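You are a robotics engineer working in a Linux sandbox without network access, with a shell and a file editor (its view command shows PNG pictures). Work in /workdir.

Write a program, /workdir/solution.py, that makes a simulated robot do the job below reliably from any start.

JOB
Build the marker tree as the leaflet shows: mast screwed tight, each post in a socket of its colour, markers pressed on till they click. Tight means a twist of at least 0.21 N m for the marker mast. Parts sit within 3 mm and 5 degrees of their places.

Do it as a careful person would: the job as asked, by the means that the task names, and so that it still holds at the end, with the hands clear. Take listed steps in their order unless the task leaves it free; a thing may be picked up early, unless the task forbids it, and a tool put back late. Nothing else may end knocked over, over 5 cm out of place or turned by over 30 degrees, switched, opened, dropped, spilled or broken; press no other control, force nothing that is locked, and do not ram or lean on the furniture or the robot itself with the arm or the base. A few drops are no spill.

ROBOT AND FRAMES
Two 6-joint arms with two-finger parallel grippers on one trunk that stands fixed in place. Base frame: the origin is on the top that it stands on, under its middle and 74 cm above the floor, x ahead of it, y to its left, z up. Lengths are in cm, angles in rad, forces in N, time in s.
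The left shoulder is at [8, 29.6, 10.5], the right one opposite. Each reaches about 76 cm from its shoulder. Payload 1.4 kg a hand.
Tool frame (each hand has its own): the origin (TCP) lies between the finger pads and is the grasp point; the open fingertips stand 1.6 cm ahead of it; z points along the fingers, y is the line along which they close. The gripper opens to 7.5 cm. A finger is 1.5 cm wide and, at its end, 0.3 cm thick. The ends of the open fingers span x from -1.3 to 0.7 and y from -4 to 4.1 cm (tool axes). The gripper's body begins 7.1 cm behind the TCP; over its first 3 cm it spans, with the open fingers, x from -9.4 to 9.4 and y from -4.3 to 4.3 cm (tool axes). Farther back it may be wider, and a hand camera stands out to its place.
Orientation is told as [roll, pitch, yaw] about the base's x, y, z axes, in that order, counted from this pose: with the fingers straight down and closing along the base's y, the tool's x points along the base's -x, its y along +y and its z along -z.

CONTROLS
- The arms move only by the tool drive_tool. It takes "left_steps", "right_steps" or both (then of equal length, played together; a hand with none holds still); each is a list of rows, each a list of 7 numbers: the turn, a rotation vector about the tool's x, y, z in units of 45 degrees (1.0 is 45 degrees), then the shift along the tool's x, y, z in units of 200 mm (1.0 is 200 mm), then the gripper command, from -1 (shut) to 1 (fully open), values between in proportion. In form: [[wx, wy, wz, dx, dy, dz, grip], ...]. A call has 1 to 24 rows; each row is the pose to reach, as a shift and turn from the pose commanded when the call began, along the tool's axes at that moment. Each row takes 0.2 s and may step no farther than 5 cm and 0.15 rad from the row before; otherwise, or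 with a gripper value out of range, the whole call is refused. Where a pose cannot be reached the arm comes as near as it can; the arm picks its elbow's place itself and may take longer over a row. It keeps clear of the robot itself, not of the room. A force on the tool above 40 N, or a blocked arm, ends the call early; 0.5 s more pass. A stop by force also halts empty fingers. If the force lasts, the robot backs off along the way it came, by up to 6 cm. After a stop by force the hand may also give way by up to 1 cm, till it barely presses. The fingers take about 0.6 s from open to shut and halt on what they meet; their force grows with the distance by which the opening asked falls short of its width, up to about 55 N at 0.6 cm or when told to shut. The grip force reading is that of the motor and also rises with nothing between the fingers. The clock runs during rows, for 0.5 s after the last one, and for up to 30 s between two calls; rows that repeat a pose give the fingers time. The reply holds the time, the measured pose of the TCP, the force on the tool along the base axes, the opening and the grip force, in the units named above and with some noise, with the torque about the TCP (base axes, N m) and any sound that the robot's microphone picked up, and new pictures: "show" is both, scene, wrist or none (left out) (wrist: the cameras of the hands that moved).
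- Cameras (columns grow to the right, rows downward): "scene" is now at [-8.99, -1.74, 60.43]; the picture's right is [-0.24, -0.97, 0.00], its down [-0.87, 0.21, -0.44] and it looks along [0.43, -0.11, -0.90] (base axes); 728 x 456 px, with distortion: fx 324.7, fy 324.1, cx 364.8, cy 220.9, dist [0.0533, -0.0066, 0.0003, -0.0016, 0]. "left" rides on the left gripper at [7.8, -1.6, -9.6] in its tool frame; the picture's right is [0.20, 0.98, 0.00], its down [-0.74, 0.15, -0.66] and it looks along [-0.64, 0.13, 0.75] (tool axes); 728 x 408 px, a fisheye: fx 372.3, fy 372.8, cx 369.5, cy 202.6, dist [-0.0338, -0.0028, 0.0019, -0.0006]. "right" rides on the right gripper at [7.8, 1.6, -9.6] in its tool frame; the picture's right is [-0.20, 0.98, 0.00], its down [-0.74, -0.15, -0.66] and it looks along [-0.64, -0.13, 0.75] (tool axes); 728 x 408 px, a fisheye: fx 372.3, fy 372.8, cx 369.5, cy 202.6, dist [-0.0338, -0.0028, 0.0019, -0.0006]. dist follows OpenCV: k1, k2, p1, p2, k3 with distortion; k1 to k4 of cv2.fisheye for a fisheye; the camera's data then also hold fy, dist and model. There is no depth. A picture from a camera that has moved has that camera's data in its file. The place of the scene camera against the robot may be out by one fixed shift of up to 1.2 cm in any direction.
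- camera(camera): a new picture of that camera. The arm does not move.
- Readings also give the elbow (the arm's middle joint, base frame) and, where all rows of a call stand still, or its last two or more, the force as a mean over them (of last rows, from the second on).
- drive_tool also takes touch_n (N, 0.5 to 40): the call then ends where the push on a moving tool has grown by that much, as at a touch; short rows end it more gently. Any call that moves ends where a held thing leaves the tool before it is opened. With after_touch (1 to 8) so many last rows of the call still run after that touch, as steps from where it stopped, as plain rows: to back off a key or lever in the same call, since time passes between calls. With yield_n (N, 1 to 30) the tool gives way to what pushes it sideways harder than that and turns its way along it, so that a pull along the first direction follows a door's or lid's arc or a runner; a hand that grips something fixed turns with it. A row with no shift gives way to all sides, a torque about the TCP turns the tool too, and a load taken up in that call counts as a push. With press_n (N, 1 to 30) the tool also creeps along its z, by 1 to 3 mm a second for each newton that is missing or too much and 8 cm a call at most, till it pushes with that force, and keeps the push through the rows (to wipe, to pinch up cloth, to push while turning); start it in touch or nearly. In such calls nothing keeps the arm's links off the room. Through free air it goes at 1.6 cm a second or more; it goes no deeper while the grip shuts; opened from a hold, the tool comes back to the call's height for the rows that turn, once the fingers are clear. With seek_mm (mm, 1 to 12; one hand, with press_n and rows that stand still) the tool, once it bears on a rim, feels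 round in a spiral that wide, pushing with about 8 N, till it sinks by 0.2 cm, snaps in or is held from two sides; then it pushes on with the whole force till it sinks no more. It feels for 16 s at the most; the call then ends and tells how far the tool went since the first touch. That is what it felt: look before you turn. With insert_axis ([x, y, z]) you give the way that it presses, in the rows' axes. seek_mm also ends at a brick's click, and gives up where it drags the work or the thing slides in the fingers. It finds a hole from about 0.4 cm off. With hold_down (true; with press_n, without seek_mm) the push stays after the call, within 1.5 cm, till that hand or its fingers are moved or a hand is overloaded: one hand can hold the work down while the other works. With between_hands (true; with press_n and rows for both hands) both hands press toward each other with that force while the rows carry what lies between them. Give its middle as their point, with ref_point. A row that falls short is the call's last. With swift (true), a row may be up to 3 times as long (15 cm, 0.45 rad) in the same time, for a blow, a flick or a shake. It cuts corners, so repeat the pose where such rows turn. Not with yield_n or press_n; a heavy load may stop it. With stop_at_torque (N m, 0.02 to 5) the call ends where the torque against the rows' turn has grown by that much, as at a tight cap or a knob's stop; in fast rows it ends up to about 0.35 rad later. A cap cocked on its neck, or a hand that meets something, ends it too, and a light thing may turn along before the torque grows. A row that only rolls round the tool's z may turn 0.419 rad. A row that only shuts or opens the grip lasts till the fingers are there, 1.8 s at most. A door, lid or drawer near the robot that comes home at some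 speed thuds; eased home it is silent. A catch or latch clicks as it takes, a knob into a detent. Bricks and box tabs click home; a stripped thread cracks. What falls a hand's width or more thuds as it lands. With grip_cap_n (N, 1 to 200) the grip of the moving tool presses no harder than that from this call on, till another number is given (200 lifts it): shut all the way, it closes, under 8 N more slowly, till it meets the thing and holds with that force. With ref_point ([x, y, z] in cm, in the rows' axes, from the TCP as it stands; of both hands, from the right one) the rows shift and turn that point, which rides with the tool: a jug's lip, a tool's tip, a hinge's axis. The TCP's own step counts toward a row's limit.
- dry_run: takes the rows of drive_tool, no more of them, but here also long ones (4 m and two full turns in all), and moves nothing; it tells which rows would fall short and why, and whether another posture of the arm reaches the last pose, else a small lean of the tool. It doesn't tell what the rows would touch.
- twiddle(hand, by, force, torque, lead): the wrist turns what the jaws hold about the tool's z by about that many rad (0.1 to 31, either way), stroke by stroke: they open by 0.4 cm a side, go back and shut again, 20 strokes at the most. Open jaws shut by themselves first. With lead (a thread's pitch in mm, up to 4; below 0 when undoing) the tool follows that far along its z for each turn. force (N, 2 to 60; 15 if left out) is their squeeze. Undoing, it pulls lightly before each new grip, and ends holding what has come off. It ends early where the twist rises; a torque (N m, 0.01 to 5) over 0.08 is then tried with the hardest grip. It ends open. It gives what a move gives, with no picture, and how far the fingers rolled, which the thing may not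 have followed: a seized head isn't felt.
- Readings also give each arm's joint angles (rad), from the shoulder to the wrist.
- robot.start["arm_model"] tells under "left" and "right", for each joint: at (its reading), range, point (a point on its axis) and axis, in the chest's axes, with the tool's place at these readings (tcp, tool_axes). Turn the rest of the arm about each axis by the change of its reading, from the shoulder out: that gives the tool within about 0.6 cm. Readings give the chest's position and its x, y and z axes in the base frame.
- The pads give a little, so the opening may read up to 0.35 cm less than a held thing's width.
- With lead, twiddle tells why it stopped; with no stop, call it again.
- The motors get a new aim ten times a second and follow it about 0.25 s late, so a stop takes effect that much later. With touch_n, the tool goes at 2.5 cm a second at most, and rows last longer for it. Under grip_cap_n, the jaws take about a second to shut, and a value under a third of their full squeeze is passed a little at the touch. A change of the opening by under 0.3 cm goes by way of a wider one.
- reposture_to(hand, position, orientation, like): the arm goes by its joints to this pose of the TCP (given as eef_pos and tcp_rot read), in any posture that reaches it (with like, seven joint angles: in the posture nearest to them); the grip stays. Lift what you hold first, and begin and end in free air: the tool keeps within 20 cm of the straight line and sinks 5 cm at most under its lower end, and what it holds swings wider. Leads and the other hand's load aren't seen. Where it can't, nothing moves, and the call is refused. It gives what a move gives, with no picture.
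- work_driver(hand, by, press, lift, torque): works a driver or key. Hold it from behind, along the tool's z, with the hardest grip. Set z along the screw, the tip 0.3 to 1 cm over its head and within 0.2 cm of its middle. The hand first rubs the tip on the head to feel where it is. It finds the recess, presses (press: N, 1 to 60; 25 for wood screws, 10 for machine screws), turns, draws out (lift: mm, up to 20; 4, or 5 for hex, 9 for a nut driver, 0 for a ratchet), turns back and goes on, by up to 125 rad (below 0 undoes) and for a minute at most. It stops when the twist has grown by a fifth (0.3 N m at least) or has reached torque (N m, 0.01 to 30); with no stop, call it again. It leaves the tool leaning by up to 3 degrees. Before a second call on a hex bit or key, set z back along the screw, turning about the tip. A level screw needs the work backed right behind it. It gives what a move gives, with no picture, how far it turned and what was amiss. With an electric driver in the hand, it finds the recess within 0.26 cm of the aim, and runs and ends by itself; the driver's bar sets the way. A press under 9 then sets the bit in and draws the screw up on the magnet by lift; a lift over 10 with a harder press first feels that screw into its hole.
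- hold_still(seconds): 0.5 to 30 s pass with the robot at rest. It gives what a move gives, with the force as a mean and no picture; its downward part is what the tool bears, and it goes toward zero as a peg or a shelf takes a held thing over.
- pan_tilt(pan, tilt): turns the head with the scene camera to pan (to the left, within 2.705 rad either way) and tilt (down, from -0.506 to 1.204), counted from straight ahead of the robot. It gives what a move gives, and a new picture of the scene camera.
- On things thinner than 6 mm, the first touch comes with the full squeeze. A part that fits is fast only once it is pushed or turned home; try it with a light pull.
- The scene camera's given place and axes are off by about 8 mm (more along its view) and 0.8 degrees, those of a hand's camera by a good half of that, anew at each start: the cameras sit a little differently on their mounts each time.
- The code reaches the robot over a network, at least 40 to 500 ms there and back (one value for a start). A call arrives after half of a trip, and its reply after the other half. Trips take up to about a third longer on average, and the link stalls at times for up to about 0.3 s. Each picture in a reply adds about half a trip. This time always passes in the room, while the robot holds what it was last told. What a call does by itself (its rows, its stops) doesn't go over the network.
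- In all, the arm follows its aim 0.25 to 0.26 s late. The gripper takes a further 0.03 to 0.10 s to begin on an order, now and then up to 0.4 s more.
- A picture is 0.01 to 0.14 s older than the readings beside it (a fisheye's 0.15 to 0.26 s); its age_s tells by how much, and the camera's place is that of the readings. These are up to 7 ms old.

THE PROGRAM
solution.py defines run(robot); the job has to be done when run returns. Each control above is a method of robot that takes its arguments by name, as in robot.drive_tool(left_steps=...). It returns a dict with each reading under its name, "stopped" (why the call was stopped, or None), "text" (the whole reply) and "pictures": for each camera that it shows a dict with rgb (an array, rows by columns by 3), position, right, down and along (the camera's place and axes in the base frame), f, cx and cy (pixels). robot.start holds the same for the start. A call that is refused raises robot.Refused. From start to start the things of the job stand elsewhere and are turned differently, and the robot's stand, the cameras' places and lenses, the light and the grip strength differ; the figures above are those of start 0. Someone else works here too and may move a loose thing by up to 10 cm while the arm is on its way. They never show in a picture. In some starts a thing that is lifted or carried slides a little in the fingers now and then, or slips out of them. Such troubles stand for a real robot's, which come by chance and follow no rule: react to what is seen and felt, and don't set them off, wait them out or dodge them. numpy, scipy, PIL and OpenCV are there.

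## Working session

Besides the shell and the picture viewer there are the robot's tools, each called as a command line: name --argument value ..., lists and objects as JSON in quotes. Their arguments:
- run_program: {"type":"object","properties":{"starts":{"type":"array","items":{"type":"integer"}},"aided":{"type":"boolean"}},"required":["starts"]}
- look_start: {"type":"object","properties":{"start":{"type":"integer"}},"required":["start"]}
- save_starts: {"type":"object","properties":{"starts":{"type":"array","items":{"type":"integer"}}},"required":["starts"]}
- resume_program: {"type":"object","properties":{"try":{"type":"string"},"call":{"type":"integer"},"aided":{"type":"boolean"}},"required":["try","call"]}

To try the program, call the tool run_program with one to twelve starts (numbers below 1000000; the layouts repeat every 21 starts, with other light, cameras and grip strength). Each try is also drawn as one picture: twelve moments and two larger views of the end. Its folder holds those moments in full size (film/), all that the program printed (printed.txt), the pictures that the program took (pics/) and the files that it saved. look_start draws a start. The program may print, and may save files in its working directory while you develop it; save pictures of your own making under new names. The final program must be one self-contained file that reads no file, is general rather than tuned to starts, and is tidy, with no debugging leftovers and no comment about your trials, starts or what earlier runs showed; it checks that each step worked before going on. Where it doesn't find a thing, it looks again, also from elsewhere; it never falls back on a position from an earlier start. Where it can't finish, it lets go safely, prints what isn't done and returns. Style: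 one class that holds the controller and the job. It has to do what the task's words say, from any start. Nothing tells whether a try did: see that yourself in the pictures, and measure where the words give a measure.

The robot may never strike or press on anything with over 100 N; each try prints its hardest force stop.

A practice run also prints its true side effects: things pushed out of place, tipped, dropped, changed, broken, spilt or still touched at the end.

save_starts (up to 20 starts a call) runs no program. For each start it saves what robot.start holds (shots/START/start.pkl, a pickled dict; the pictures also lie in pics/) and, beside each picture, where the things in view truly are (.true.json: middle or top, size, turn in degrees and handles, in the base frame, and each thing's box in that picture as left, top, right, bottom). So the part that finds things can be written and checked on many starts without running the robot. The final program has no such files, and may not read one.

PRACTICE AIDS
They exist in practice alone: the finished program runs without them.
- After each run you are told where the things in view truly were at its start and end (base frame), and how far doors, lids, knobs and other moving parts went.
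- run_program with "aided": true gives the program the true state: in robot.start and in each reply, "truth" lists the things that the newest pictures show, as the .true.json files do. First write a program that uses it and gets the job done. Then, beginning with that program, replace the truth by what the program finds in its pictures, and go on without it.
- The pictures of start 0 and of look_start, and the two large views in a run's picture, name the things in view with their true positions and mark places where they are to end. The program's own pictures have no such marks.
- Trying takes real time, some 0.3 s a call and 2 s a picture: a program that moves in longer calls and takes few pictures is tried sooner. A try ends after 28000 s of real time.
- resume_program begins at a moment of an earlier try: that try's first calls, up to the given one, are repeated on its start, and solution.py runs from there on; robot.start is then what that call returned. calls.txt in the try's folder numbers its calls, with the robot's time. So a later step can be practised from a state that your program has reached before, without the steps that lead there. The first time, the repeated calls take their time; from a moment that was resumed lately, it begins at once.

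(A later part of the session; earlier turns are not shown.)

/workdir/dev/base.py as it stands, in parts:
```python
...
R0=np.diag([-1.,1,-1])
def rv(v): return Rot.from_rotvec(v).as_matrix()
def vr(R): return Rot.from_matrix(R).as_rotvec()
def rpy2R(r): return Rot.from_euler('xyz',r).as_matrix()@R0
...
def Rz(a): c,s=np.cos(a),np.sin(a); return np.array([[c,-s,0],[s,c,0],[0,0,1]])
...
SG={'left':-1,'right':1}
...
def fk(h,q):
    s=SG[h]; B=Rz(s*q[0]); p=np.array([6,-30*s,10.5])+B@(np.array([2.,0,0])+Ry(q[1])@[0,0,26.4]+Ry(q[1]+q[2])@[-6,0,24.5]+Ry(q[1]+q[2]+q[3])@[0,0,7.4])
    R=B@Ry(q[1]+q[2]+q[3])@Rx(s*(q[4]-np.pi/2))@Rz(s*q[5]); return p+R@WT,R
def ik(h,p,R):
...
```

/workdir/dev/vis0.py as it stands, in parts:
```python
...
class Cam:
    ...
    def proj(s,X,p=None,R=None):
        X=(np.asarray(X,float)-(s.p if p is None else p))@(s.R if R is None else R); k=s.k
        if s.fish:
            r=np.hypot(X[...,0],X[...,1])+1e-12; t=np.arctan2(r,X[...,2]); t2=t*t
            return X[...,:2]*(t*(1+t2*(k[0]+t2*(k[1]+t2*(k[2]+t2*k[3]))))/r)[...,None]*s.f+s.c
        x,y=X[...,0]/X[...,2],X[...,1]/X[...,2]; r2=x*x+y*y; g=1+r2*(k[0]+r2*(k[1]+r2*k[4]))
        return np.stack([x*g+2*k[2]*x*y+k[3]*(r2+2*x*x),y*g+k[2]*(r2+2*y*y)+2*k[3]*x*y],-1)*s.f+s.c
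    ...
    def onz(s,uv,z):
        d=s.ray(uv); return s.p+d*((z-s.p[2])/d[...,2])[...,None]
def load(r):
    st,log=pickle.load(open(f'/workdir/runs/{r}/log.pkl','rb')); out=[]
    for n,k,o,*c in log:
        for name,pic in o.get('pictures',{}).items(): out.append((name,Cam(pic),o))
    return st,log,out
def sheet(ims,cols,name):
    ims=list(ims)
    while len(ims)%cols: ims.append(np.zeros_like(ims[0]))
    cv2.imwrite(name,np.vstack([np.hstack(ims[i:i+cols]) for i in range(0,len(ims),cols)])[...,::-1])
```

View /workdir/dev/a.png

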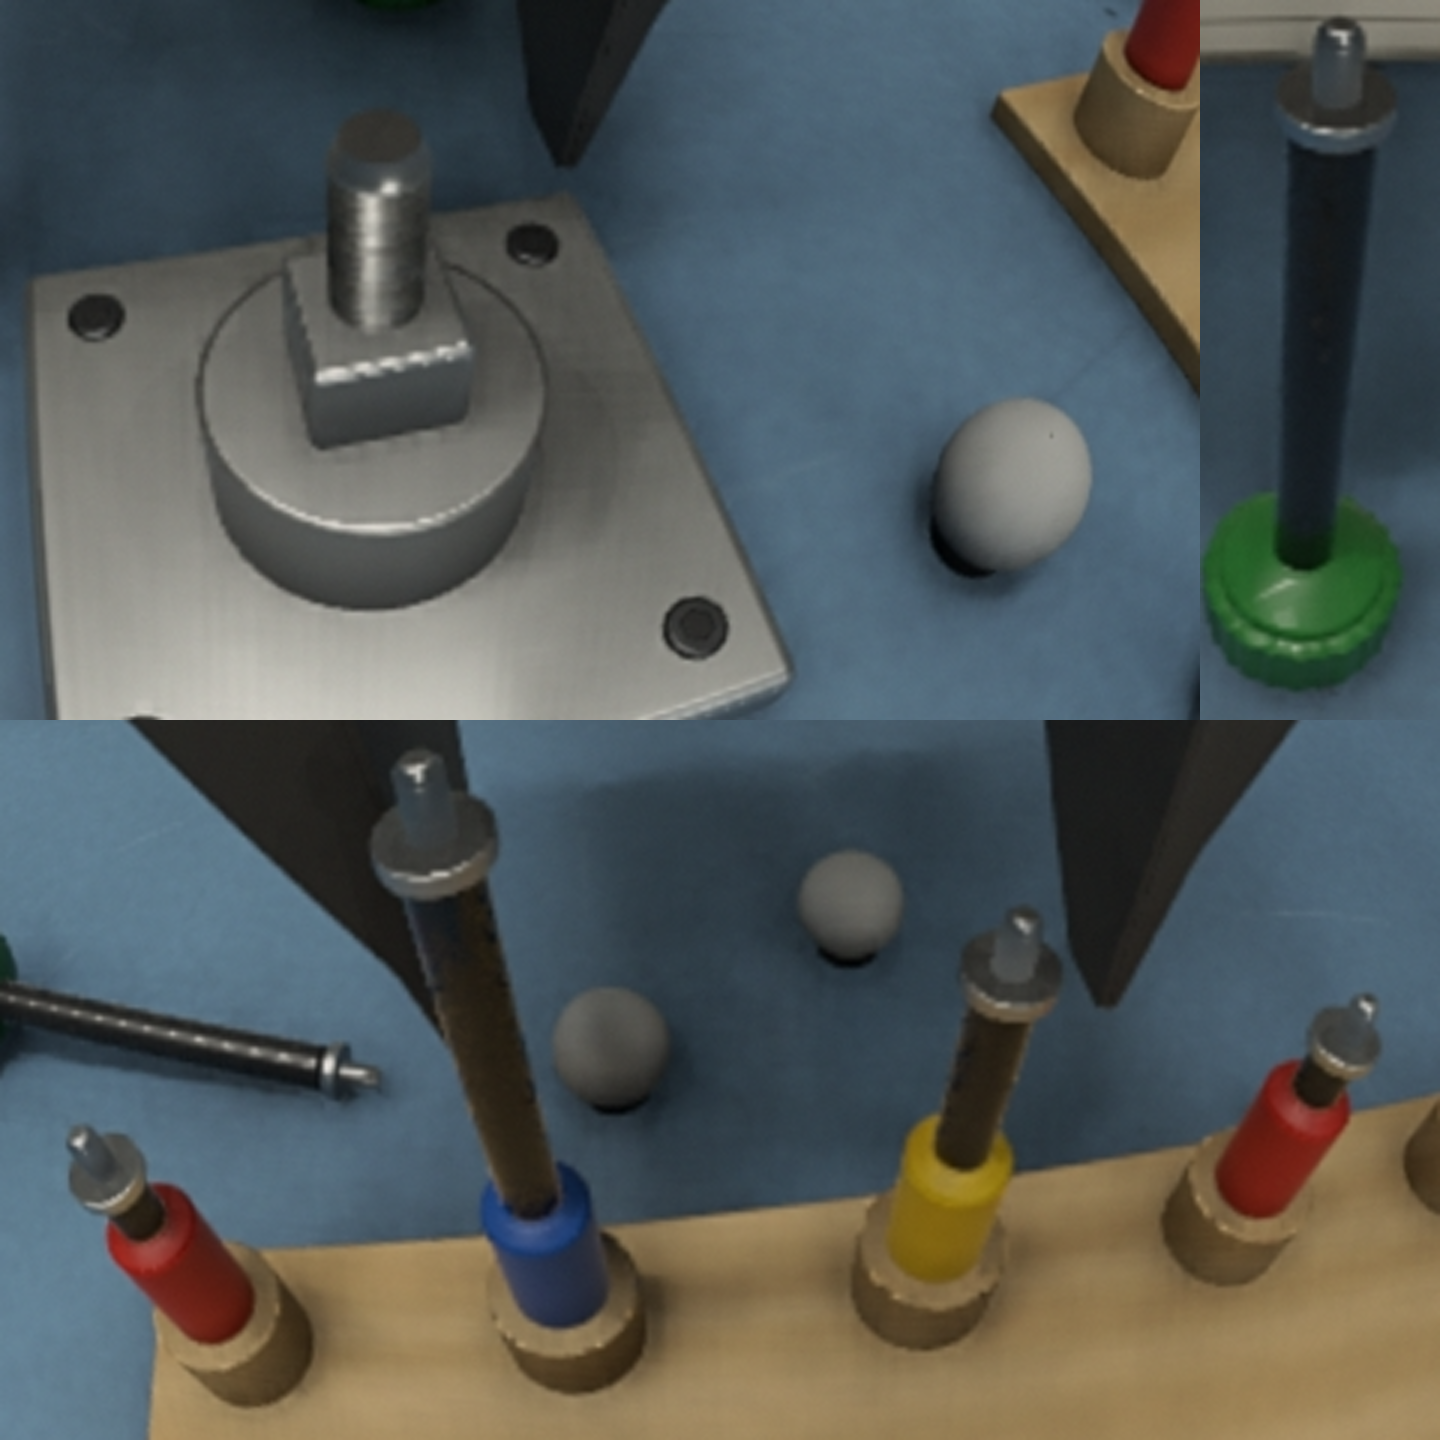

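```bash
cd /workdir; cat > dev/trk.py <<'E'
from vis0 import *
MAT=dict(table=(80,115,145),red=(175,35,35),yellow=(205,170,25),blue=(35,75,165),green=(40,125,50),black=(45,46,48),wood=(175,140,85),
  steel=(140,140,138),grey=(135,135,135),white=(205,203,195),finger=(40,40,42),hole=(15,15,15))
MI={k:i for i,k in enumerate(MAT)}; MC=np.array(list(MAT.values()),float)
def pairdir(a,b):
    d=MC[b]-MC[a]; m=d.mean(); ch=d-m
    soft=any(x in (MI['steel'],MI['grey']) for x in (a,b))
    if np.linalg.norm(ch)>25: d=ch+m*(0.0 if soft else 0.35)
    n=np.linalg.norm(d); return d/n if n>25 else d*0
PD=np.array([[pairdir(a,b) for b in range(len(MC))] for a in range(len(MC))])
def cyl(m,r,z0,z1,x=0,y=0): return ('cyl',m,x,y,r,z0,z1)
def ball(m,r,z): return ('ball',m,0,0,r,z,z)
def box(m,hx,hy,z0,z1,x=0,y=0,yaw=0): return ('box',m,x,y,(hx,hy,yaw),z0,z1)
def contour(S,c):
    """points and tangents for camera centre c (body frame)"""
    X=[];T=[];K=[]
    for k,(kind,m,x,y,r,z0,z1) in enumerate(S):
        o=np.array([x,y,0.]); n0=sum(map(len,X))
        if kind=='cyl':
            n=24 if r<1.2 else 40
            a=np.arange(n)*2*np.pi/n; u=np.c_[np.cos(a),np.sin(a),0*a]; t=np.c_[-np.sin(a),np.cos(a),0*a]
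            for z in ((z0,z1) if m!='hole' else (z1,)): X.append(o+r*u+[0,0,z]); T.append(t)
            if m!='hole':
              d=c[:2]-o[:2]; b=np.arccos(min(1,r/np.hypot(*d))); a0=np.arctan2(d[1],d[0]); n=12; zz=z0+(z1-z0)*(np.arange(n)+.5)/n
              for sg in (-1,1):
                X.append(np.c_[np.full(n,x+r*np.cos(a0+sg*b)),np.full(n,y+r*np.sin(a0+sg*b)),zz]); T.append(np.tile([0,0,1.],(n,1)))
        elif kind=='ball':
            o=o+[0,0,z0]; d=c-o; D=np.linalg.norm(d); d/=D; e1=np.cross(d,[0.01,0.02,1]); e1/=np.linalg.norm(e1); e2=np.cross(d,e1)
            a=np.arange(40)*2*np.pi/40; u=np.outer(np.cos(a),e1)+np.outer(np.sin(a),e2)
            X.append(o+d*r*r/D+u*r*np.sqrt(1-(r/D)**2)); T.append(np.cross(d,u))
        else:
            hx,hy,yaw=r; C=np.array([[hx,hy,0],[-hx,hy,0],[-hx,-hy,0],[hx,-hy,0]])@Rz(yaw).T+o; s=(np.arange(12)[:,None]+.5)/12
            for z in ((z0,z1) if m!='hole' else (z1,)):
                for i in range(4):
                    e=C[i-1]-C[i]; X.append(C[i]+s*e+[0,0,z]); T.append(np.tile(e/np.linalg.norm(e),(12,1)))
        K+= [k]*(sum(map(len,X))-n0)
    return np.vstack(X),np.vstack(T),np.array(K)
def cast(S,c,D):
    """first hit depth and material of rays c+tD (body frame)"""
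    best=np.full(len(D),np.inf); mat=np.zeros(len(D),int)
    with np.errstate(all='ignore'):
      for kind,m,x,y,r,z0,z1 in S:
        o=c-[x,y,0]
        if kind=='ball':
            o=o-[0,0,z0]; b=D@o; disc=b*b-o@o+r*r; t0=-b-np.sqrt(disc); ok=disc>0
        else:
            ta,tb=(z0-o[2])/D[:,2],(z1-o[2])/D[:,2]; t0,t1=np.minimum(ta,tb),np.maximum(ta,tb)
            if kind=='cyl':
                a=D[:,0]**2+D[:,1]**2; b=D[:,:2]@o[:2]; sq=np.sqrt(b*b-a*(o[:2]@o[:2]-r*r)); t0=np.maximum(t0,(-b-sq)/a); t1=np.minimum(t1,(-b+sq)/a)
            else:
                Q=Rz(r[2]); ob=o@Q; Db=D@Q
                for i in (0,1):
                    ta,tb=(-r[i]-ob[i])/Db[:,i],(r[i]-ob[i])/Db[:,i]; t0=np.maximum(t0,np.minimum(ta,tb)); t1=np.minimum(t1,np.maximum(ta,tb))
            ok=t0<t1
        ok&=(t0>0)&(t0<best); best[ok]=t0[ok]; mat[ok]=MI[m]
    return best,mat
def castall(B,c,D):
    best=np.full(len(D),np.inf); mat=np.zeros(len(D),int)
    for S,p,R in B:
        t,m=cast(S,(c-p)@R,D@R); ok=t<best; best[ok]=t[ok]; mat[ok]=m[ok]
    return best,mat
def norm_img(rgb):
    f=rgb.reshape(-1,3)[::7].astype(np.float32); m=(f[:,2]>1.25*f[:,0])&(f[:,1]>1.1*f[:,0])&(f[:,2]>1.08*f[:,1])&(f[:,2]>50)
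    return rgb.astype(np.float32)*(MC[0]/np.median(f[m],axis=0)).astype(np.float32)
def samp(img,uv):
    sh=uv.shape[:-1]; a=uv.reshape(-1,2).astype(np.float32); n=len(a); a=np.vstack([a,np.zeros((-n%256,2),np.float32)]).reshape(-1,256,2)
    return cv2.remap(img,a[...,0],a[...,1],cv2.INTER_CUBIC,borderMode=cv2.BORDER_REPLICATE).reshape(-1,3)[:n].reshape(sh+(3,))
def allpts(B,c):
    X=[];T=[];K=[]
    for i,(S,p,R) in enumerate(B):
        x,t,k=contour(S,(c-p)@R); X.append(x@R.T+p); T.append(t@R.T); K.append(np.c_[np.full(len(k),i),k])
    return np.vstack(X),np.vstack(T),np.vstack(K)
def samples(cam,B,mask=None,gap=1.5):
    X,T,K=allpts(B,cam.p); D=X-cam.p; dist=np.linalg.norm(D,axis=1); D/=dist[:,None]; uv=cam.proj(X); H,W=cam.rgb.shape[:2]
    ok=(uv[:,0]>6)&(uv[:,0]<W-7)&(uv[:,1]>6)&(uv[:,1]<H-7)&(D@cam.R[:,2]>0.3)
    if cam.fish: ok&=np.linalg.norm(uv-cam.c,axis=1)<365
    i=np.nonzero(ok)[0]
    if mask is not None: i=i[~mask[uv[i,1].astype(int),uv[i,0].astype(int)]]
    N=np.cross(D[i],T[i]); nn=np.linalg.norm(N,axis=1); N/=nn[:,None]+1e-9; e=gap/cam.f[0]
    un=lambda v: v/np.linalg.norm(v,axis=1)[:,None]
    t,m=castall(B,cam.p,np.vstack([un(D[i]-e*N),un(D[i]+e*N),un(D[i]-.1*e*N),un(D[i]+.1*e*N)])); t=t.reshape(4,-1); m=m.reshape(4,-1)
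    ok=(m[0]==m[2])&(m[1]==m[3])&(np.abs(PD[m[0],m[1]]).sum(1)>0)&(np.minimum(t[2],t[3])>dist[i]-0.4)&(nn>0.2)
    i=i[ok]; N=N[ok]; m=m[:2,ok]
    tg=un(cam.proj(X[i]+0.01*T[i])-uv[i]); n=np.c_[-tg[:,1],tg[:,0]]; n*=np.sign(((cam.proj(X[i]+0.01*N)-uv[i])*n).sum(1))[:,None]
    return dict(i=i,X=X[i],uv=uv[i],n=n,m=m.T,d=PD[m[0],m[1]],K=K[i])
def search(img,s,reach):
    off=np.arange(-reach-1.5,reach+1.51,0.5); tg=s['n'][:,::-1]*[-1,1]
    P=s['uv'][:,None]+off[None,:,None]*s['n'][:,None]
    pr=((samp(img,P)+samp(img,P+.7*tg[:,None])+samp(img,P-.7*tg[:,None]))/3*s['d'][:,None]).sum(2)
    g=pr[:,4:]-pr[:,:-4]; off=off[2:-2]
    pk=(g[:,1:-1]>=g[:,:-2])&(g[:,1:-1]>g[:,2:]); sc=np.where(pk,g[:,1:-1]*np.exp(-0.5*(off[1:-1]/(0.7*reach+.5))**2),0)
    j=sc.argmax(1)+1; r=np.arange(len(j)); a,b,c=g[r,j-1],g[r,j],g[r,j+1]
    o=off[j]+0.25*(a-c)/np.minimum(a-2*b+c,-1e-6); ok=(sc.max(1)>0)&(b>7)
    return np.where(ok,o,0),np.where(ok,np.minimum(1,b/25),0)
def coarse(img,cam,s,reach=44):
    im=cv2.GaussianBlur(img,(0,0),1.5); gx=cv2.Sobel(im,cv2.CV_32F,1,0)/8; gy=cv2.Sobel(im,cv2.CV_32F,0,1)/8
    k=np.random.default_rng(0).permutation(len(s['X']))[:250]; D=(s['X'][k]-cam.p)@cam.R; H,W=img.shape[:2]; best=(-1,None)
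    g=np.arange(-reach,reach+1,2.5)/cam.f[0]; G=np.stack(np.meshgrid(g,g),-1).reshape(-1,2)
    for roll in np.radians([-5,-2.5,0,2.5,5]):
        w=np.c_[G,np.full(len(G),roll)]; Rs=Rot.from_rotvec(w).as_matrix()
        uv=cam.proj(np.einsum('nj,gjk->gnk',D,Rs),np.zeros(3),np.eye(3)).round().astype(int); u=uv[...,0].clip(0,W-1); v=uv[...,1].clip(0,H-1)
        sc=np.clip(((gx[v,u]*s['n'][k,0,None]+gy[v,u]*s['n'][k,1,None])*s['d'][k]).sum(-1),-5,8).mean(1)
        if sc.max()>best[0]: best=(sc.max(),Rs[sc.argmax()])
    cam.R=cam.R@best[1]; return best[0]
def camjac(cam,X,n):
    uv=cam.proj(X); J=[]
    for k in range(3): J.append(((cam.proj(X,p=cam.p+np.eye(3)[k]*1e-4)-uv)*n).sum(1)/1e-4)
    for k in range(3): J.append(((cam.proj(X,R=rv(np.eye(3)[k]*1e-5)@cam.R)-uv)*n).sum(1)/1e-5)
    return np.array(J).T
def fitcam(img,cam,B,mask,reaches=(10,7,5,3,2,2),sp=1.0,sr=0.1):
    tot=np.zeros(6); Pr=np.diag([sp**-2]*3+[sr**-2]*3)
    for reach in reaches:
        s=samples(cam,B,mask)
        if len(s['X'])<20: return None
        o,w=search(img,s,reach); J=camjac(cam,s['X'],s['n']); x=np.zeros(6); sg=max(0.4,reach/5)
        for it in range(6):
            r=o-J@x; ww=w/(1+(r/(sg*(1+2*0.5**it)))**2)**2/sg**2/4; H=J.T@(J*ww[:,None])+Pr; x=np.linalg.solve(H,J.T@(ww*o)-Pr@tot)
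        tot+=x; cam.p=cam.p+x[:3]; cam.R=rv(x[3:])@cam.R
    r=o-J@x; return dict(H=H,inl=((abs(r)<0.8)&(w>0)).mean(),n=len(r),med=np.median(abs(r[w>0])))
def fingermask(cams):
    a=np.array([c.rgb.max(2) for c in cams]); m=(np.percentile(a,75,axis=0)<85)&(np.array([c.rgb[...,2].astype(int)-c.rgb[...,0] for c in cams]).mean(0)<10)
    return cv2.dilate(cv2.morphologyEx(m.astype(np.uint8),cv2.MORPH_OPEN,np.ones((3,3))),np.ones((13,13)))>0
def draw(cam,B,mask=None,f=2,roi=None):
    s=samples(cam,B,mask); im=cv2.resize(cam.rgb,None,fx=f,fy=f,interpolation=cv2.INTER_CUBIC)
    for u in s['uv']: cv2.circle(im,tuple(int(x) for x in ((u+.5)*f-.5)*16),12,(255,0,255),-1,cv2.LINE_AA,4)
    return im if roi is None else im[roi[1]*f:roi[3]*f,roi[0]*f:roi[2]*f]
E
cat > dev/geo.py <<'E'
from trk import *
G=dict(sr=0.95,sh=1.9,sz0=0.0,sin=0.45,hubr=1.6,armh=0.6,hubh=0.7,armw=0.5,sq=0.7,
 **{f'R{i}':r for i,r in enumerate([8.5,6,8.5,6.5,8,6])},**{f'A{i}':0. for i in range(1,6)},
 pl=3.5,plh=0.6,bossr=1.5,bossh=2.3,key=0.68,keyh=3.0,studr=0.4,studh=4.6,scr=2.7,scrr=0.3,
 colr=1.5,colh=0.9,colin=0.45,mr=0.95,mz=1.05,Mr=1.4,Mz=1.5,foot=0.55,Foot=0.6,
 knr=1.4,knh=1.2,kn2r=1.15,kn2h=1.5,mrod=0.4,mfl=0.55,mflz=9.8,
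 slr=0.65,sl0=1.1,sl1=3.6,rod=0.35,flr=0.5,flt=0.2,pinr=0.2,pinh=0.7,
 rkx=14.5,rky=4.2,rkcy=-2.6,rkcx=0.,rkh=0.6,cupr=1.0,cuph=1.8)
COL=['red','blue','yellow']*2; PL=dict(red=5.5,yellow=7.5,blue=9.7)
def spider(g):
    S=[cyl('black',g['hubr'],0,g['hubh'])]
    for i in range(6):
        a=i*np.pi/3+g.get(f'A{i}',0)/10; R=g[f'R{i}']; x,y=R*np.cos(a),R*np.sin(a)
        S+=[box('black',(R-2)/2,g['armw'],0,g['armh'],x*(R+1)/2/R,y*(R+1)/2/R,a),cyl(COL[i],g['sr'],g['sz0'],g['sh'],x,y),cyl('hole',g['sin'],g['sh'],g['sh']+.002,x,y)]
    return S
def basem(g):
    S=[box('steel',g['pl'],g['pl'],0,g['plh']),cyl('steel',g['bossr'],g['plh'],g['bossh']),box('steel',g['key'],g['key'],g['bossh'],g['keyh']),cyl('steel',g['studr'],g['keyh'],g['studh'])]
    return S+[cyl('black',g['scrr'],g['plh'],g['plh']+.02,a*g['scr'],b*g['scr']) for a in (-1,1) for b in (-1,1)]
def collar(g): return [cyl('white',g['colr'],0,g['colh']),cyl('hole',g['colin'],g['colh'],g['colh']+.002)]
def marker(g): return [ball('grey',g['mr'],g['mz']),cyl('black',g['foot'],0,0.4)]
def large(g): return [ball('grey',g['Mr'],g['Mz']),cyl('black',g['Foot'],0,0.4)]
def mast(g): return [cyl('green',g['knr'],0,g['knh']),cyl('green',g['kn2r'],g['knh'],g['kn2h']),cyl('black',g['mrod'],g['kn2h'],g['mflz']),cyl('steel',g['mfl'],g['mflz'],g['mflz']+g['flt']),cyl('steel',g['pinr'],g['mflz'],10.6)]
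def post(g,c):
    L=PL[c]; f=L-g['pinh']
    return [cyl(c,g['slr'],g['sl0'],g['sl1']),cyl('black',g['rod'],g['sl1'],f-g['flt']),cyl('steel',g['flr'],f-g['flt'],f),cyl('steel',g['pinr'],f,L-.1)]
def rack(g): return [box('wood',g['rkx'],g['rky'],0,g['rkh'],g['rkcx'],g['rkcy'])]+[cyl('wood',g['cupr'],g['rkh'],g['cuph'],(i-2.5)*4.9,0) for i in range(6)]
def scene(g):
    B=[]; I=np.eye(3)
    B.append((spider(g),np.array([g['spx'],g['spy'],0]),Rz(g['spa']/10)))
    B.append((basem(g),np.array([g['bx'],g['by'],0]),Rz(g['ba']/10)))
    B.append((rack(g),np.array([29,-32.95,0]),Rz(-np.pi/2)))
    for i in range(6): B.append((post(g,COL[i]),np.array([29,-20.7-4.9*i,0.7]),I))
    for i,f in enumerate([collar,mast,large]+[marker]*6): B.append((f(g),np.array([g[f'x{i}'],g[f'y{i}'],0]),I))
    return B
for i,(x,y) in enumerate([(17.9,8.2),(36.5,-10.3),(48.9,22.8),(20.3,-16.5),(36.3,-30.9),(33.6,-26.5),(39.5,-37.3),(24.3,-14.1),(16.9,-32.5)]): G[f'x{i}']=x; G[f'y{i}']=y
G.update(spx=31.4,spy=13,spa=np.radians(9)*10,bx=26,by=-7.5,ba=0.)
E
python3 - <<'E'
import sys; sys.path.insert(0,'/workdir/dev')
from geo import *
st,log,P=load('005_start1')
M={h:fingermask([c for n,c,o in P if n==h]) for h in ('left','right')}
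B=scene(G); B0=[B[2]]+B[3:]
for i in (12,):
    n,c,o=P[i]; img=norm_img(c.rgb); t=time.time()
    print(coarse(img,c,samples(c,B0,M[n])),time.time()-t); r=fitcam(img,c,B0,M[n]); print(r['inl'],r['n'],r['med'],time.time()-t)
    print('plate',c.onz([[1089-728,472-408],[1180-728,481-408],[1167-728,566-408],[1074-728,551-408]],0.6))
    print('sock',c.onz([[1262-728,568-408],[1330-728,557-408],[1372-728,587-408],[1334-728,624-408],[1256-728,619-408]],1.9))
    print('rack',c.onz([[980-728,435-408],[982-728,531-408],[745-728,449-408]],0.6))
    cv2.imwrite('dev/a.png',draw(c,B,M[n])[...,::-1])
E
```

```text
3.894384030998877 0.2867588996887207
0.728500355366027 1407 0.3809372301132129 0.4143643379211426
plate [[ 23.095 -10.803   0.6  ]
 [ 22.275  -4.33    0.6  ]
 [ 30.896  -2.673   0.6  ]
 [ 31.093 -10.835   0.6  ]]
sock [[27.594  4.918  1.9  ]
 [24.355 10.625  1.9  ]
 [26.137 18.395  1.9  ]
 [32.714 17.926  1.9  ]
 [34.297  7.997  1.9  ]]
rack [[ 21.184 -18.831   0.6  ]
 [ 30.376 -18.907   0.6  ]
 [ 21.701 -46.54    0.6  ]]
```

View /workdir/dev/a.png

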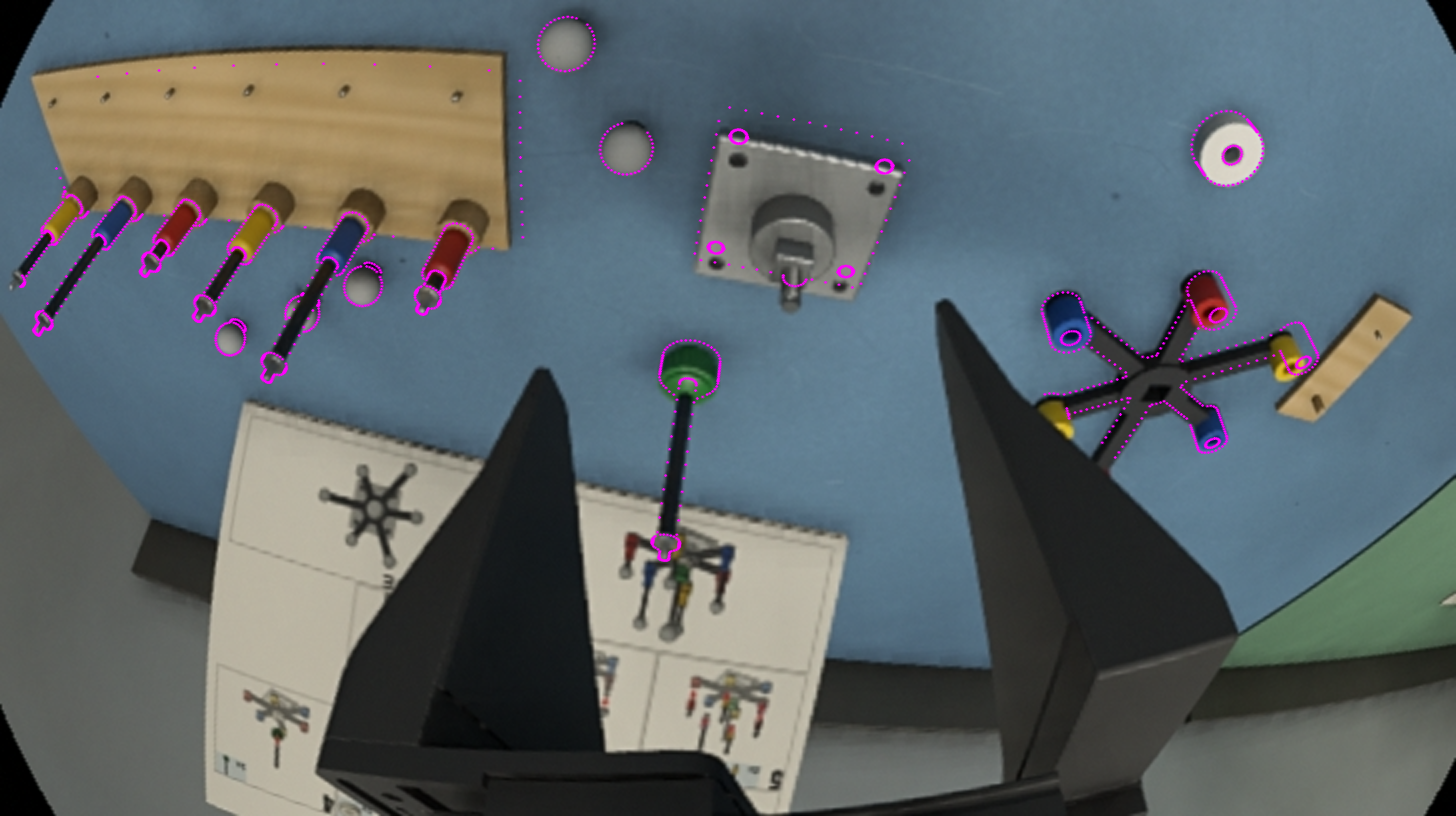

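```bash
cd /workdir; cat > dev/ba.py <<'E'
from geo import *
import json
G.update(bx=27,by=-7.5,rkx=14.1,rky=4.6,rkcy=-3.2,R0=8.6,R1=5.5,R2=8.2,R3=6.5,R4=8.4,R5=6.2,spx=31.3)
run=sys.argv[1]
st,log,P=load(run); P=[p for p in P if p[0]!='scene']
M={h:fingermask([c for n,c,o in P if n==h]) for h in ('left','right')}
for n,c,o in P: c.p0,c.R0=c.p.copy(),c.R.copy()
B=scene(G); good=[]
for n,c,o in P:
    img=norm_img(c.rgb); s=samples(c,B,M[n])
    if len(s['X'])<100: continue
    coarse(img,c,s,50); r=fitcam(img,c,B,M[n])
    if r and r['inl']>0.35: good.append((n,c,o))
print(len(good),flush=True)
keys=[k for k in G if k not in ('sz0','colh','mz','Mz')]; G0=dict(G)
for it,reach in enumerate((6,4,3,2,2)):
    B=scene(G); Bs=[scene({**G,k:G[k]+1e-3}) for k in keys]
    ch=[[i for i in range(len(B)) if B[i][0]!=b[i][0] or not np.array_equal(B[i][1],b[i][1]) or not np.array_equal(B[i][2],b[i][2])] for b in Bs]
    H=np.eye(len(keys))/0.3**2; g=np.array([(G0[k]-G[k])/0.3**2 for k in keys]); inl=[]
    for j,k in enumerate(keys):
        if k[0] in 'xy' and k[1:].isdigit(): H[j,j]=1/0.02**2; g[j]=(G0[k]-G[k])/0.02**2
    for n,c,o in good:
        img=norm_img(c.rgb); r=fitcam(img,c,B,M[n],(reach,reach)); c.fit=r; inl.append(r['inl'])
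        s=samples(c,B,M[n]); off,w=search(img,s,reach); Jc=camjac(c,s['X'],s['n']); Jg=np.zeros((len(off),len(keys)))
        X,T,K=allpts(B,c.p)
        for j,b in enumerate(Bs):
            X2=X.copy(); hit=False
            for i in ch[j]:
                if (s['K'][:,0]==i).any(): X2[K[:,0]==i]=allpts([b[i]],c.p)[0]; hit=True
            if hit: Jg[:,j]=((c.proj(X2[s['i']])-s['uv'])*s['n']).sum(1)/1e-3
        sg=reach/2.5; ww=w/(1+(off/sg)**2)**2/4
        A=Jc.T@(Jc*ww[:,None])+np.diag([1]*3+[100]*3); C=Jg.T@(Jc*ww[:,None]); Ai=np.linalg.inv(A)
        H+=Jg.T@(Jg*ww[:,None])-C@Ai@C.T; g+=Jg.T@(ww*off)-C@Ai@(Jc.T@(ww*off))
    x=np.linalg.solve(H,g)
    for k,d in zip(keys,x): G[k]+=d*(1.3 if it<4 else 1)
    print(it,np.median(inl),np.min(inl),abs(x).max(),flush=True)
B=scene(G)
for n,c,o in good: c.fit=fitcam(norm_img(c.rgb),c,B,M[n],(3,2,2))
print(' '.join(f'{k}={v:.3f}' for k,v in G.items()))
pickle.dump((G,[(n,c.p0,c.R0,c.p,c.R,c.fit,{k:v for k,v in o.items() if k!='pictures'},P.index((n,c,o))) for n,c,o in good]),open(f'/workdir/dev/ba_{run}.pkl','wb'))
E
cd dev; export OMP_NUM_THREADS=1 OPENBLAS_NUM_THREADS=1; (time python3 ba.py 005_start1 > o1.txt 2>&1 & python3 ba.py 005_start22 > o2.txt 2>&1; wait); cat o1.txt o2.txt
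```

```text
70
0 0.45638404561172774 0.3366159355416294 0.40394468459123617
1 0.7693354265783476 0.521551724137931 0.2634345662959625
2 0.869316480443471 0.7271393643031785 0.1287932828789828
3 0.8810608530290682 0.7192723697148475 0.05166926869474183
4 0.8812205618735893 0.7142857142857143 0.05109385825558544
sr=0.920 sh=1.770 sz0=0.000 sin=0.382 hubr=2.128 armh=0.755 hubh=0.217 armw=0.591 sq=0.700 R0=8.381 R1=5.993 R2=7.818 R3=6.627 R4=8.012 R5=5.781 A1=0.374 A2=-0.321 A3=0.515 A4=-0.376 A5=0.314 pl=3.460 plh=0.758 bossr=1.560 bossh=2.358 key=0.686 keyh=3.368 studr=0.372 studh=5.098 scr=2.602 scrr=0.307 colr=1.475 colh=0.900 colin=0.426 mr=0.955 mz=1.050 Mr=1.394 Mz=1.500 foot=0.587 Foot=0.627 knr=1.315 knh=1.602 kn2r=1.384 kn2h=1.002 mrod=0.358 mfl=0.468 mflz=9.775 slr=0.613 sl0=1.406 sl1=3.675 rod=0.304 flr=0.482 flt=0.189 pinr=0.194 pinh=0.735 rkx=13.888 rky=4.666 rkcy=-3.005 rkcx=0.038 rkh=0.589 cupr=0.987 cuph=2.017 x0=17.890 y0=8.210 x1=36.499 y1=-10.301 x2=48.899 y2=22.812 x3=20.322 y3=-16.499 x4=36.285 y4=-30.901 x5=33.606 y5=-26.486 x6=39.514 y6=-37.260 x7=24.303 y7=-14.080 x8=16.912 y8=-32.478 spx=31.530 spy=12.963 spa=1.601 bx=26.804 by=-7.454 ba=-0.003
69
0 0.45251396648044695 0.33607907742998355 0.4665030280570382
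1 0.7411504424778761 0.4489247311827957 0.3818665240666962
2 0.8463157894736842 0.7102803738317757 0.13543376714012134
3 0.8805369127516779 0.7132043734230445 0.07044830570435505
4 0.8830645161290323 0.7159863945578231 0.04284368866264357
sr=0.928 sh=1.782 sz0=0.000 sin=0.391 hubr=2.119 armh=0.784 hubh=0.080 armw=0.588 sq=0.700 R0=8.379 R1=5.991 R2=7.812 R3=6.628 R4=8.014 R5=5.783 A1=0.376 A2=-0.316 A3=0.524 A4=-0.373 A5=0.319 pl=3.458 plh=0.768 bossr=1.588 bossh=2.340 key=0.683 keyh=3.385 studr=0.375 studh=5.107 scr=2.601 scrr=0.314 colr=1.481 colh=0.900 colin=0.420 mr=0.954 mz=1.050 Mr=1.394 Mz=1.500 foot=0.591 Foot=0.641 knr=1.171 knh=1.632 kn2r=1.382 kn2h=0.535 mrod=0.367 mfl=0.472 mflz=9.788 slr=0.619 sl0=1.399 sl1=3.666 rod=0.309 flr=0.484 flt=0.185 pinr=0.194 pinh=0.730 rkx=13.883 rky=4.669 rkcy=-3.006 rkcx=0.045 rkh=0.585 cupr=0.993 cuph=2.016 x0=17.888 y0=8.206 x1=36.494 y1=-10.300 x2=48.903 y2=22.813 x3=20.323 y3=-16.499 x4=36.285 y4=-30.898 x5=33.605 y5=-26.486 x6=39.515 y6=-37.259 x7=24.302 y7=-14.080 x8=16.911 y8=-32.481 spx=31.526 spy=12.956 spa=1.598 bx=26.806 by=-7.456 ba=-0.002
real	1m47.000s
user	1m42.808s
sys	0m2.536s
```

```bash
cd /workdir/dev; cat > err.py <<'E'
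from vis0 import *
import matplotlib
E
python3 -c "import matplotlib" 2>&1 | tail -1
cat > plot.py <<'E'
import numpy as np,cv2
def panel(x,ys,title,w=240,h=170,cols=None):
    im=np.full((h,w,3),255,np.uint8); x=np.asarray(x,float); ys=np.asarray(ys,float)
    x0,x1=x.min(),x.max()+1e-9; y0,y1=np.percentile(ys,1),np.percentile(ys,99)+1e-9; d=(y1-y0)*.1; y0-=d;y1+=d
    for i,(a,b) in enumerate(zip(x,ys)):
        cv2.circle(im,(int(8+(a-x0)/(x1-x0)*(w-16)),int(h-14-(b-y0)/(y1-y0)*(h-30))),2,(0,0,0) if cols is None else ((255,0,0) if cols[i] else (0,0,255)),-1)
    cv2.putText(im,f'{title} y[{y0:.1f},{y1:.1f}]',(2,12),0,0.4,(0,100,0),1); cv2.putText(im,f'x[{x0:.2f},{x1:.2f}]',(2,h-3),0,0.4,(0,100,0),1)
    cv2.rectangle(im,(0,0),(w-1,h-1),(150,150,150),1); return im
E
cat > err.py <<'E'
from vis0 import *
from plot import *
def data(run):
    G,D=pickle.load(open(f'ba_{run}.pkl','rb')); st,log=pickle.load(open(f'../runs/{run}/log.pkl','rb'))
    prev={}; dirs=[]; last={}
    for n,k,o,c in log:
        for h in ('left','right'):
            q=ik(h,o[h+'_eef_pos'],rpy2R(o[h+'_tcp_rot']))
            if h in prev: last[h]=np.where(abs(q-prev[h])>0.02,np.sign(q-prev[h]),last.get(h,np.zeros(6)))
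            prev[h]=q
        for name in o.get('pictures',{}):
            if name!='scene': dirs.append(last[name].copy())
    out={'left':[],'right':[]}
    for h,p0,R0_,p,R,fit,o,i in D:
        tp,tR=np.array(o[h+'_eef_pos']),rpy2R(o[h+'_tcp_rot'])
        out[h].append(dict(q=ik(h,tp,tR),mp=(p0-tp)@tR,mR=tR.T@R0_,p=p,R=R,H=fit['H'],inl=fit['inl'],dir=dirs[i],F=o[h+'_force'],T=o[h+'_torque']))
    return out
if __name__=='__main__':
  ims=[]; ALL={}
  for run in ('005_start1','005_start22'):
    out=data(run); ALL[run]=out
    for h in out:
        L=[d for d in out[h] if d['inl']>0.75]; mp=np.mean([d['mp'] for d in L],0); mR=Rot.from_matrix([d['mR'] for d in L]).mean().as_matrix()
        dq=np.array([ik(h,d['p']-d['R']@mR.T@mp,d['R']@mR.T)-d['q'] for d in L]); q=np.array([d['q'] for d in L]); dr=np.array([d['dir'] for d in L])
        print(run,h,len(L),mp,np.degrees(dq.mean(0)).round(2),np.degrees(dq.std(0)).round(2))
        print('   sd cam',np.median([np.sqrt(np.diag(np.linalg.inv(d['H']))) for d in L],0)*[1,1,1,57,57,57])
        ims+=[panel(q[:,j],np.degrees(dq[:,j]),f'{h[0]} dq{j+1}',cols=dr[:,j]>0) for j in range(6)]
  pickle.dump(ALL,open('errdata.pkl','wb'))
  sheet(ims,6,'a.png')
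E
python3 err.py
```

```text
ModuleNotFoundError: No module named 'matplotlib'Traceback (most recent call last):
  File "/workdir/dev/err.py", line 21, in <module>
    out=data(run); ALL[run]=out
  File "/workdir/dev/err.py", line 8, in data
    q=ik(h,o[h+'_eef_pos'],rpy2R(o[h+'_tcp_rot']))
           ~^^^^^^^^^^^^^^
KeyError: 'left_eef_pos'
```

View /workdir/dev/a.png

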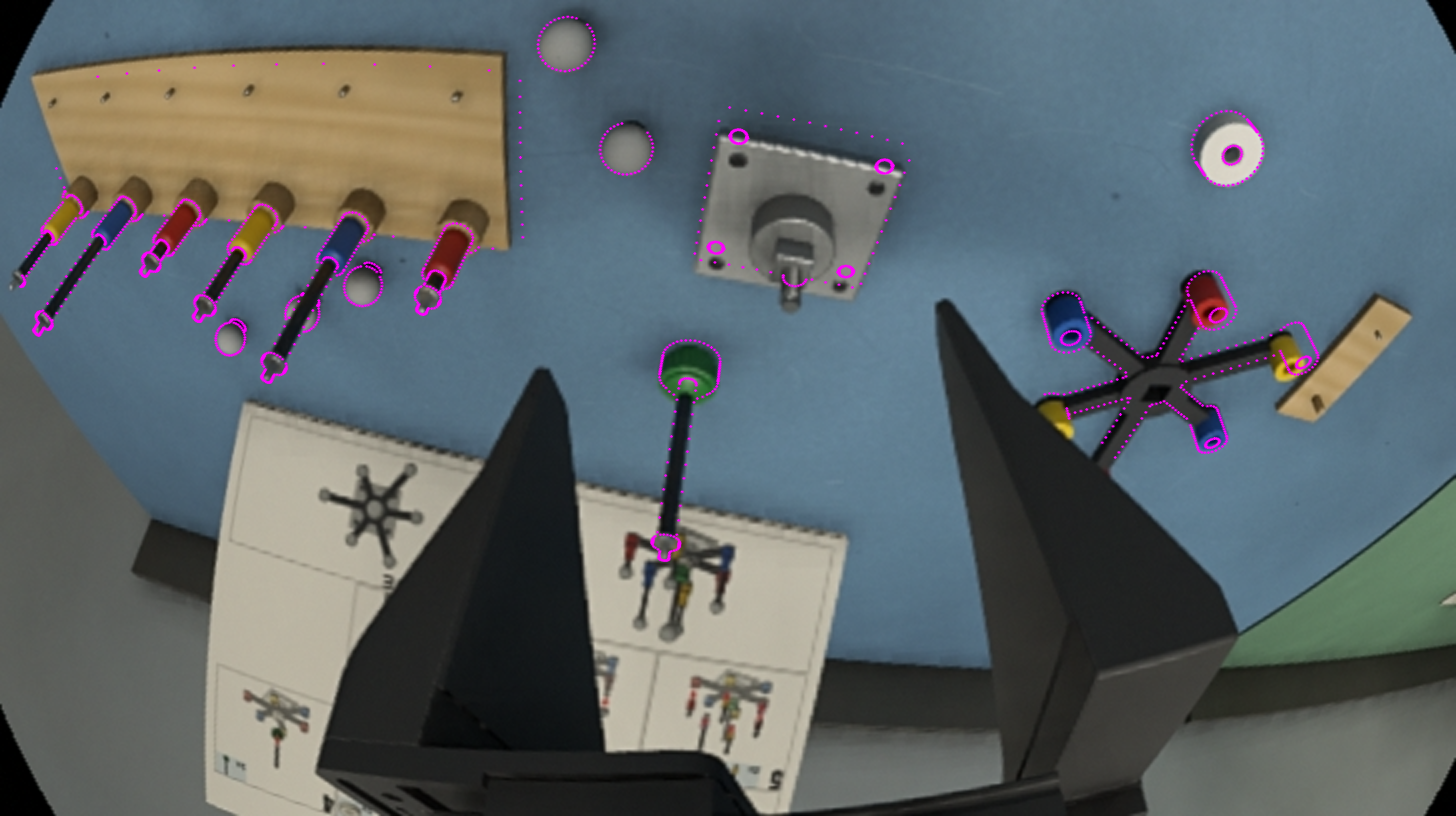

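```bash
cd /workdir/dev; sed -i 's/^    for n,k,o,c in log:/    for n,k,o,c in log[:-1]:/' err.py; rm a.png; python3 err.py
```

```text
005_start1 left 29 [ 7.819 -1.637 -9.647] [-2.73  1.77 -2.15  4.86 -1.12 -0.53] [0.53 0.91 1.12 0.81 0.35 0.5 ]
   sd cam [0.036 0.021 0.029 0.048 0.076 0.023]
005_start1 right 38 [ 7.772  1.613 -9.615] [ 2.06 -2.2   1.94 -1.55  2.77 -0.05] [1.39 0.75 0.73 0.6  0.72 1.41]
   sd cam [0.026 0.016 0.025 0.04  0.064 0.023]
005_start22 left 22 [ 7.803 -1.627 -9.647] [-2.76  1.5  -2.52  5.13 -0.92  0.05] [0.46 0.81 1.12 0.76 0.62 0.42]
   sd cam [0.034 0.02  0.025 0.045 0.072 0.021]
005_start22 right 42 [ 7.791  1.654 -9.624] [ 1.57 -0.81  1.21 -2.28  3.07 -0.45] [0.65 1.16 1.09 0.44 0.53 0.58]
   sd cam [0.03  0.017 0.025 0.041 0.065 0.023]
```

View /workdir/dev/a.png

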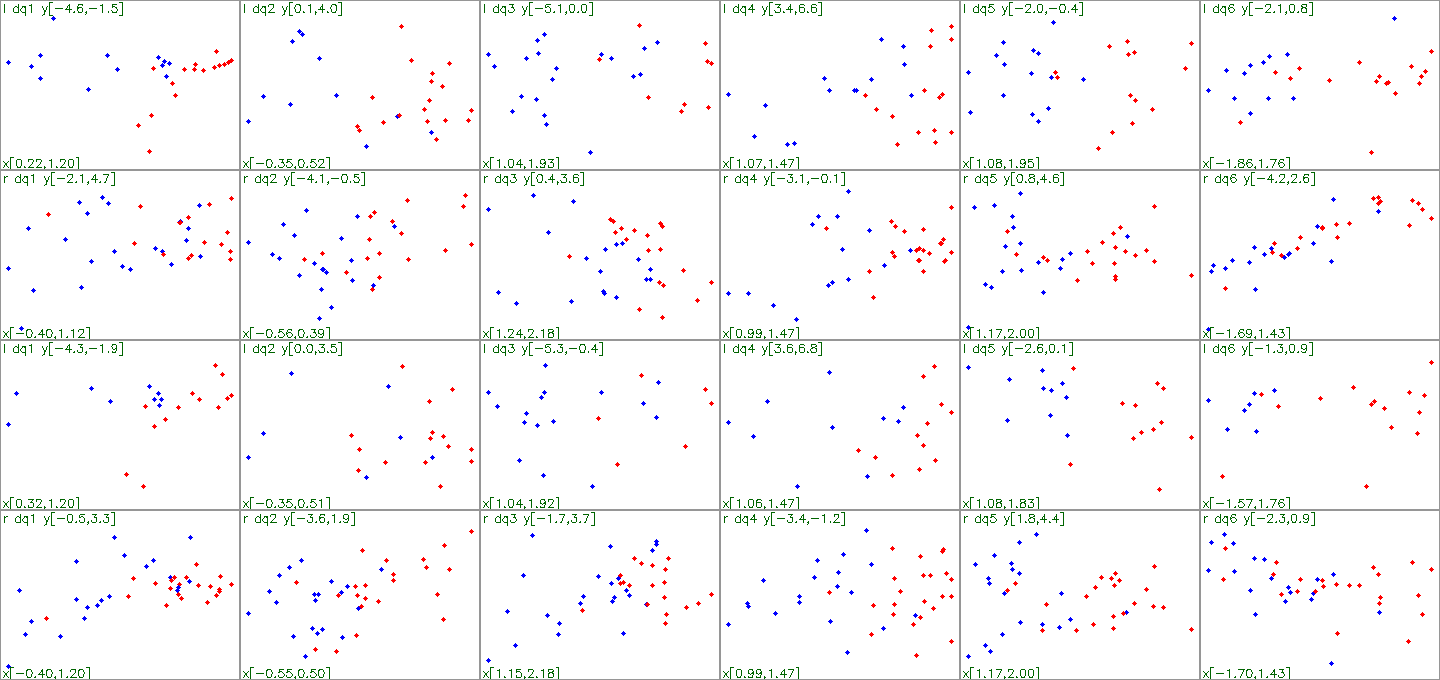

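```bash
cd /workdir/dev; cat > err2.py <<'E'
from vis0 import *
from plot import *
from scipy.optimize import least_squares
ALL=pickle.load(open('errdata.pkl','rb'))
def feats(h,d,model):
    q=d['q']; F=[np.eye(6)]
    a,b,c=q[1],q[1]+q[2],q[1]+q[2]+q[3]
    def col(j,v): e=np.zeros((6,1)); e[j]=v; F.append(e)
    if 'g' in model:
        col(1,np.sin(a)); col(2,np.sin(b-.24)); col(3,np.sin(c)); col(4,np.cos(q[4]))
    if 'b' in model:
        for j in range(6): col(j,d['dir'][j])
    if 's' in model:
        for j in range(6): col(j,q[j]-[0.5,0,1.5,1.3,1.57,0][j])
    return np.hstack(F)
for run,out in ALL.items():
  for h,L in out.items():
    L=[d for d in L if d['inl']>0.75]; mp=np.mean([d['mp'] for d in L],0); mR=Rot.from_matrix([d['mR'] for d in L]).mean().as_matrix()
    for model in ('','g','gb','gs','gB'):
        nf=feats(h,L[0],model).shape[1]
        def res(x,raw=False):
            E=[]
            for d in L:
                p,R=fk(h,d['q']+feats(h,d,model)@x[12:])
                if 'B' in model: Q=rv(x[9:12]); o=np.array([6,-30*SG[h],0]); p=o+Q@(p-o)+x[6:9]; R=Q@R
                e=np.r_[d['p']-p-R@(mp+x[:3]),vr(d['R']@(R@rv(x[3:6])@mR).T)]
                E.append(e if raw else e*[20,20,20,500,500,500])
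            return np.array(E) if raw else np.r_[np.ravel(E),x[:3]/.5,x[3:6]/.01,x[6:]/.3]
        r=least_squares(res,np.zeros(12+nf),loss='soft_l1'); E=res(r.x,True)
        print(run[4:],h[0],f'{model:3s}','rms',(1.48*np.median(abs(E),0)*[1,1,1,57.3,57.3,57.3]).round(2),'mount',r.x[:3].round(2),np.degrees(r.x[3:6]).round(1),'dq',np.degrees(r.x[12:]).round(1) if model in ('','g') else '')
E
python3 err2.py
```

```text
start1 l     rms [0.19 0.21 0.11 0.42 0.16 0.15] mount [ 0.01  0.13 -0.14] [-0.   0.3 -0. ] dq [-2.4  1.3 -1.5  4.5 -1.1 -0.2]
start1 l g   rms [0.21 0.22 0.11 0.49 0.21 0.14] mount [ 0.03  0.14 -0.1 ] [-0.   0.4 -0. ] dq [-2.4  1.5  5.5  4.3 -1.1 -0.2 -0.5 -7.2  1.2  0. ]
start1 l gb  rms [0.23 0.19 0.09 0.45 0.16 0.08] mount [ 0.04  0.16 -0.33] [-0.   0.4 -0. ] dq 
start1 l gs  rms [0.13 0.21 0.07 0.38 0.23 0.07] mount [ 0.09  0.17 -0.41] [-0.1  0.3 -0. ] dq 
start1 l gB  rms [0.06 0.04 0.03 0.13 0.09 0.14] mount [ 0.12  0.13 -0.38] [ 0.2  0.4 -0. ] dq 
start1 r     rms [0.35 0.17 0.11 0.65 0.37 0.18] mount [ 0.63  0.13 -0.42] [ 0.  -0.2 -0. ] dq [ 2.  -0.9  1.7 -2.6  2.8 -0.1]
start1 r g   rms [0.22 0.19 0.06 0.62 0.36 0.21] mount [ 0.63  0.09 -0.41] [ 0.  -0.2 -0. ] dq [ 2.  -1.   8.2 -2.5  2.7 -0.1  1.5 -6.4 -0.1  0.3]
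start1 r gb  rms [0.2  0.22 0.07 0.64 0.4  0.12] mount [ 0.65  0.07 -0.38] [ 0.  -0.2 -0. ] dq 
start1 r gs  rms [0.13 0.23 0.07 0.64 0.37 0.15] mount [ 0.65  0.05 -0.44] [ 0.  -0.2  0. ] dq 
start1 r gB  rms [0.03 0.04 0.03 0.05 0.08 0.15] mount [ 0.69  0.08 -0.12] [-0.  -0.4 -0. ] dq 
start22 l     rms [0.14 0.2  0.08 0.41 0.15 0.2 ] mount [-0.06  0.16 -0.26] [-0.3 -0.6 -0. ] dq [-2.4  1.3 -1.3  4.5 -1.1  0.4]
start22 l g   rms [0.15 0.19 0.09 0.4  0.15 0.2 ] mount [-0.06  0.17 -0.23] [-0.3 -0.6 -0. ] dq [-2.4  1.3  1.9  4.3 -1.   0.4 -0.1 -3.4  1.   0.2]
start22 l gb  rms [0.13 0.2  0.08 0.33 0.14 0.07] mount [-0.05  0.18 -0.47] [-0.3 -0.6 -0. ] dq 
start22 l gs  rms [0.11 0.19 0.11 0.38 0.14 0.12] mount [-0.02  0.18 -0.51] [-0.3 -0.6 -0. ] dq 
start22 l gB  rms [0.03 0.05 0.03 0.07 0.08 0.2 ] mount [ 0.06  0.18 -0.47] [-0.1 -0.5 -0.1] dq 
start22 r     rms [0.35 0.15 0.13 0.67 0.37 0.11] mount [-0.1  -0.44 -0.01] [ 0.5 -0.2  0.1] dq [ 1.9 -0.7  1.4 -2.5  2.8 -0.1]
start22 r g   rms [0.22 0.18 0.09 0.66 0.35 0.13] mount [-0.13 -0.45  0.03] [ 0.4 -0.1  0.1] dq [ 2.  -1.   8.4 -2.3  2.8 -0.1  1.4 -6.9 -0.2  0.5]
start22 r gb  rms [0.19 0.19 0.08 0.71 0.31 0.12] mount [-0.12 -0.49  0.04] [ 0.4 -0.1  0.1] dq 
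start22 r gs  rms [0.13 0.23 0.09 0.72 0.35 0.14] mount [-0.08 -0.47 -0.01] [ 0.3 -0.1  0.1] dq 
start22 r gB  rms [0.03 0.05 0.03 0.07 0.06 0.17] mount [-0.07 -0.51  0.23] [ 0.4 -0.3  0.1] dq 
```

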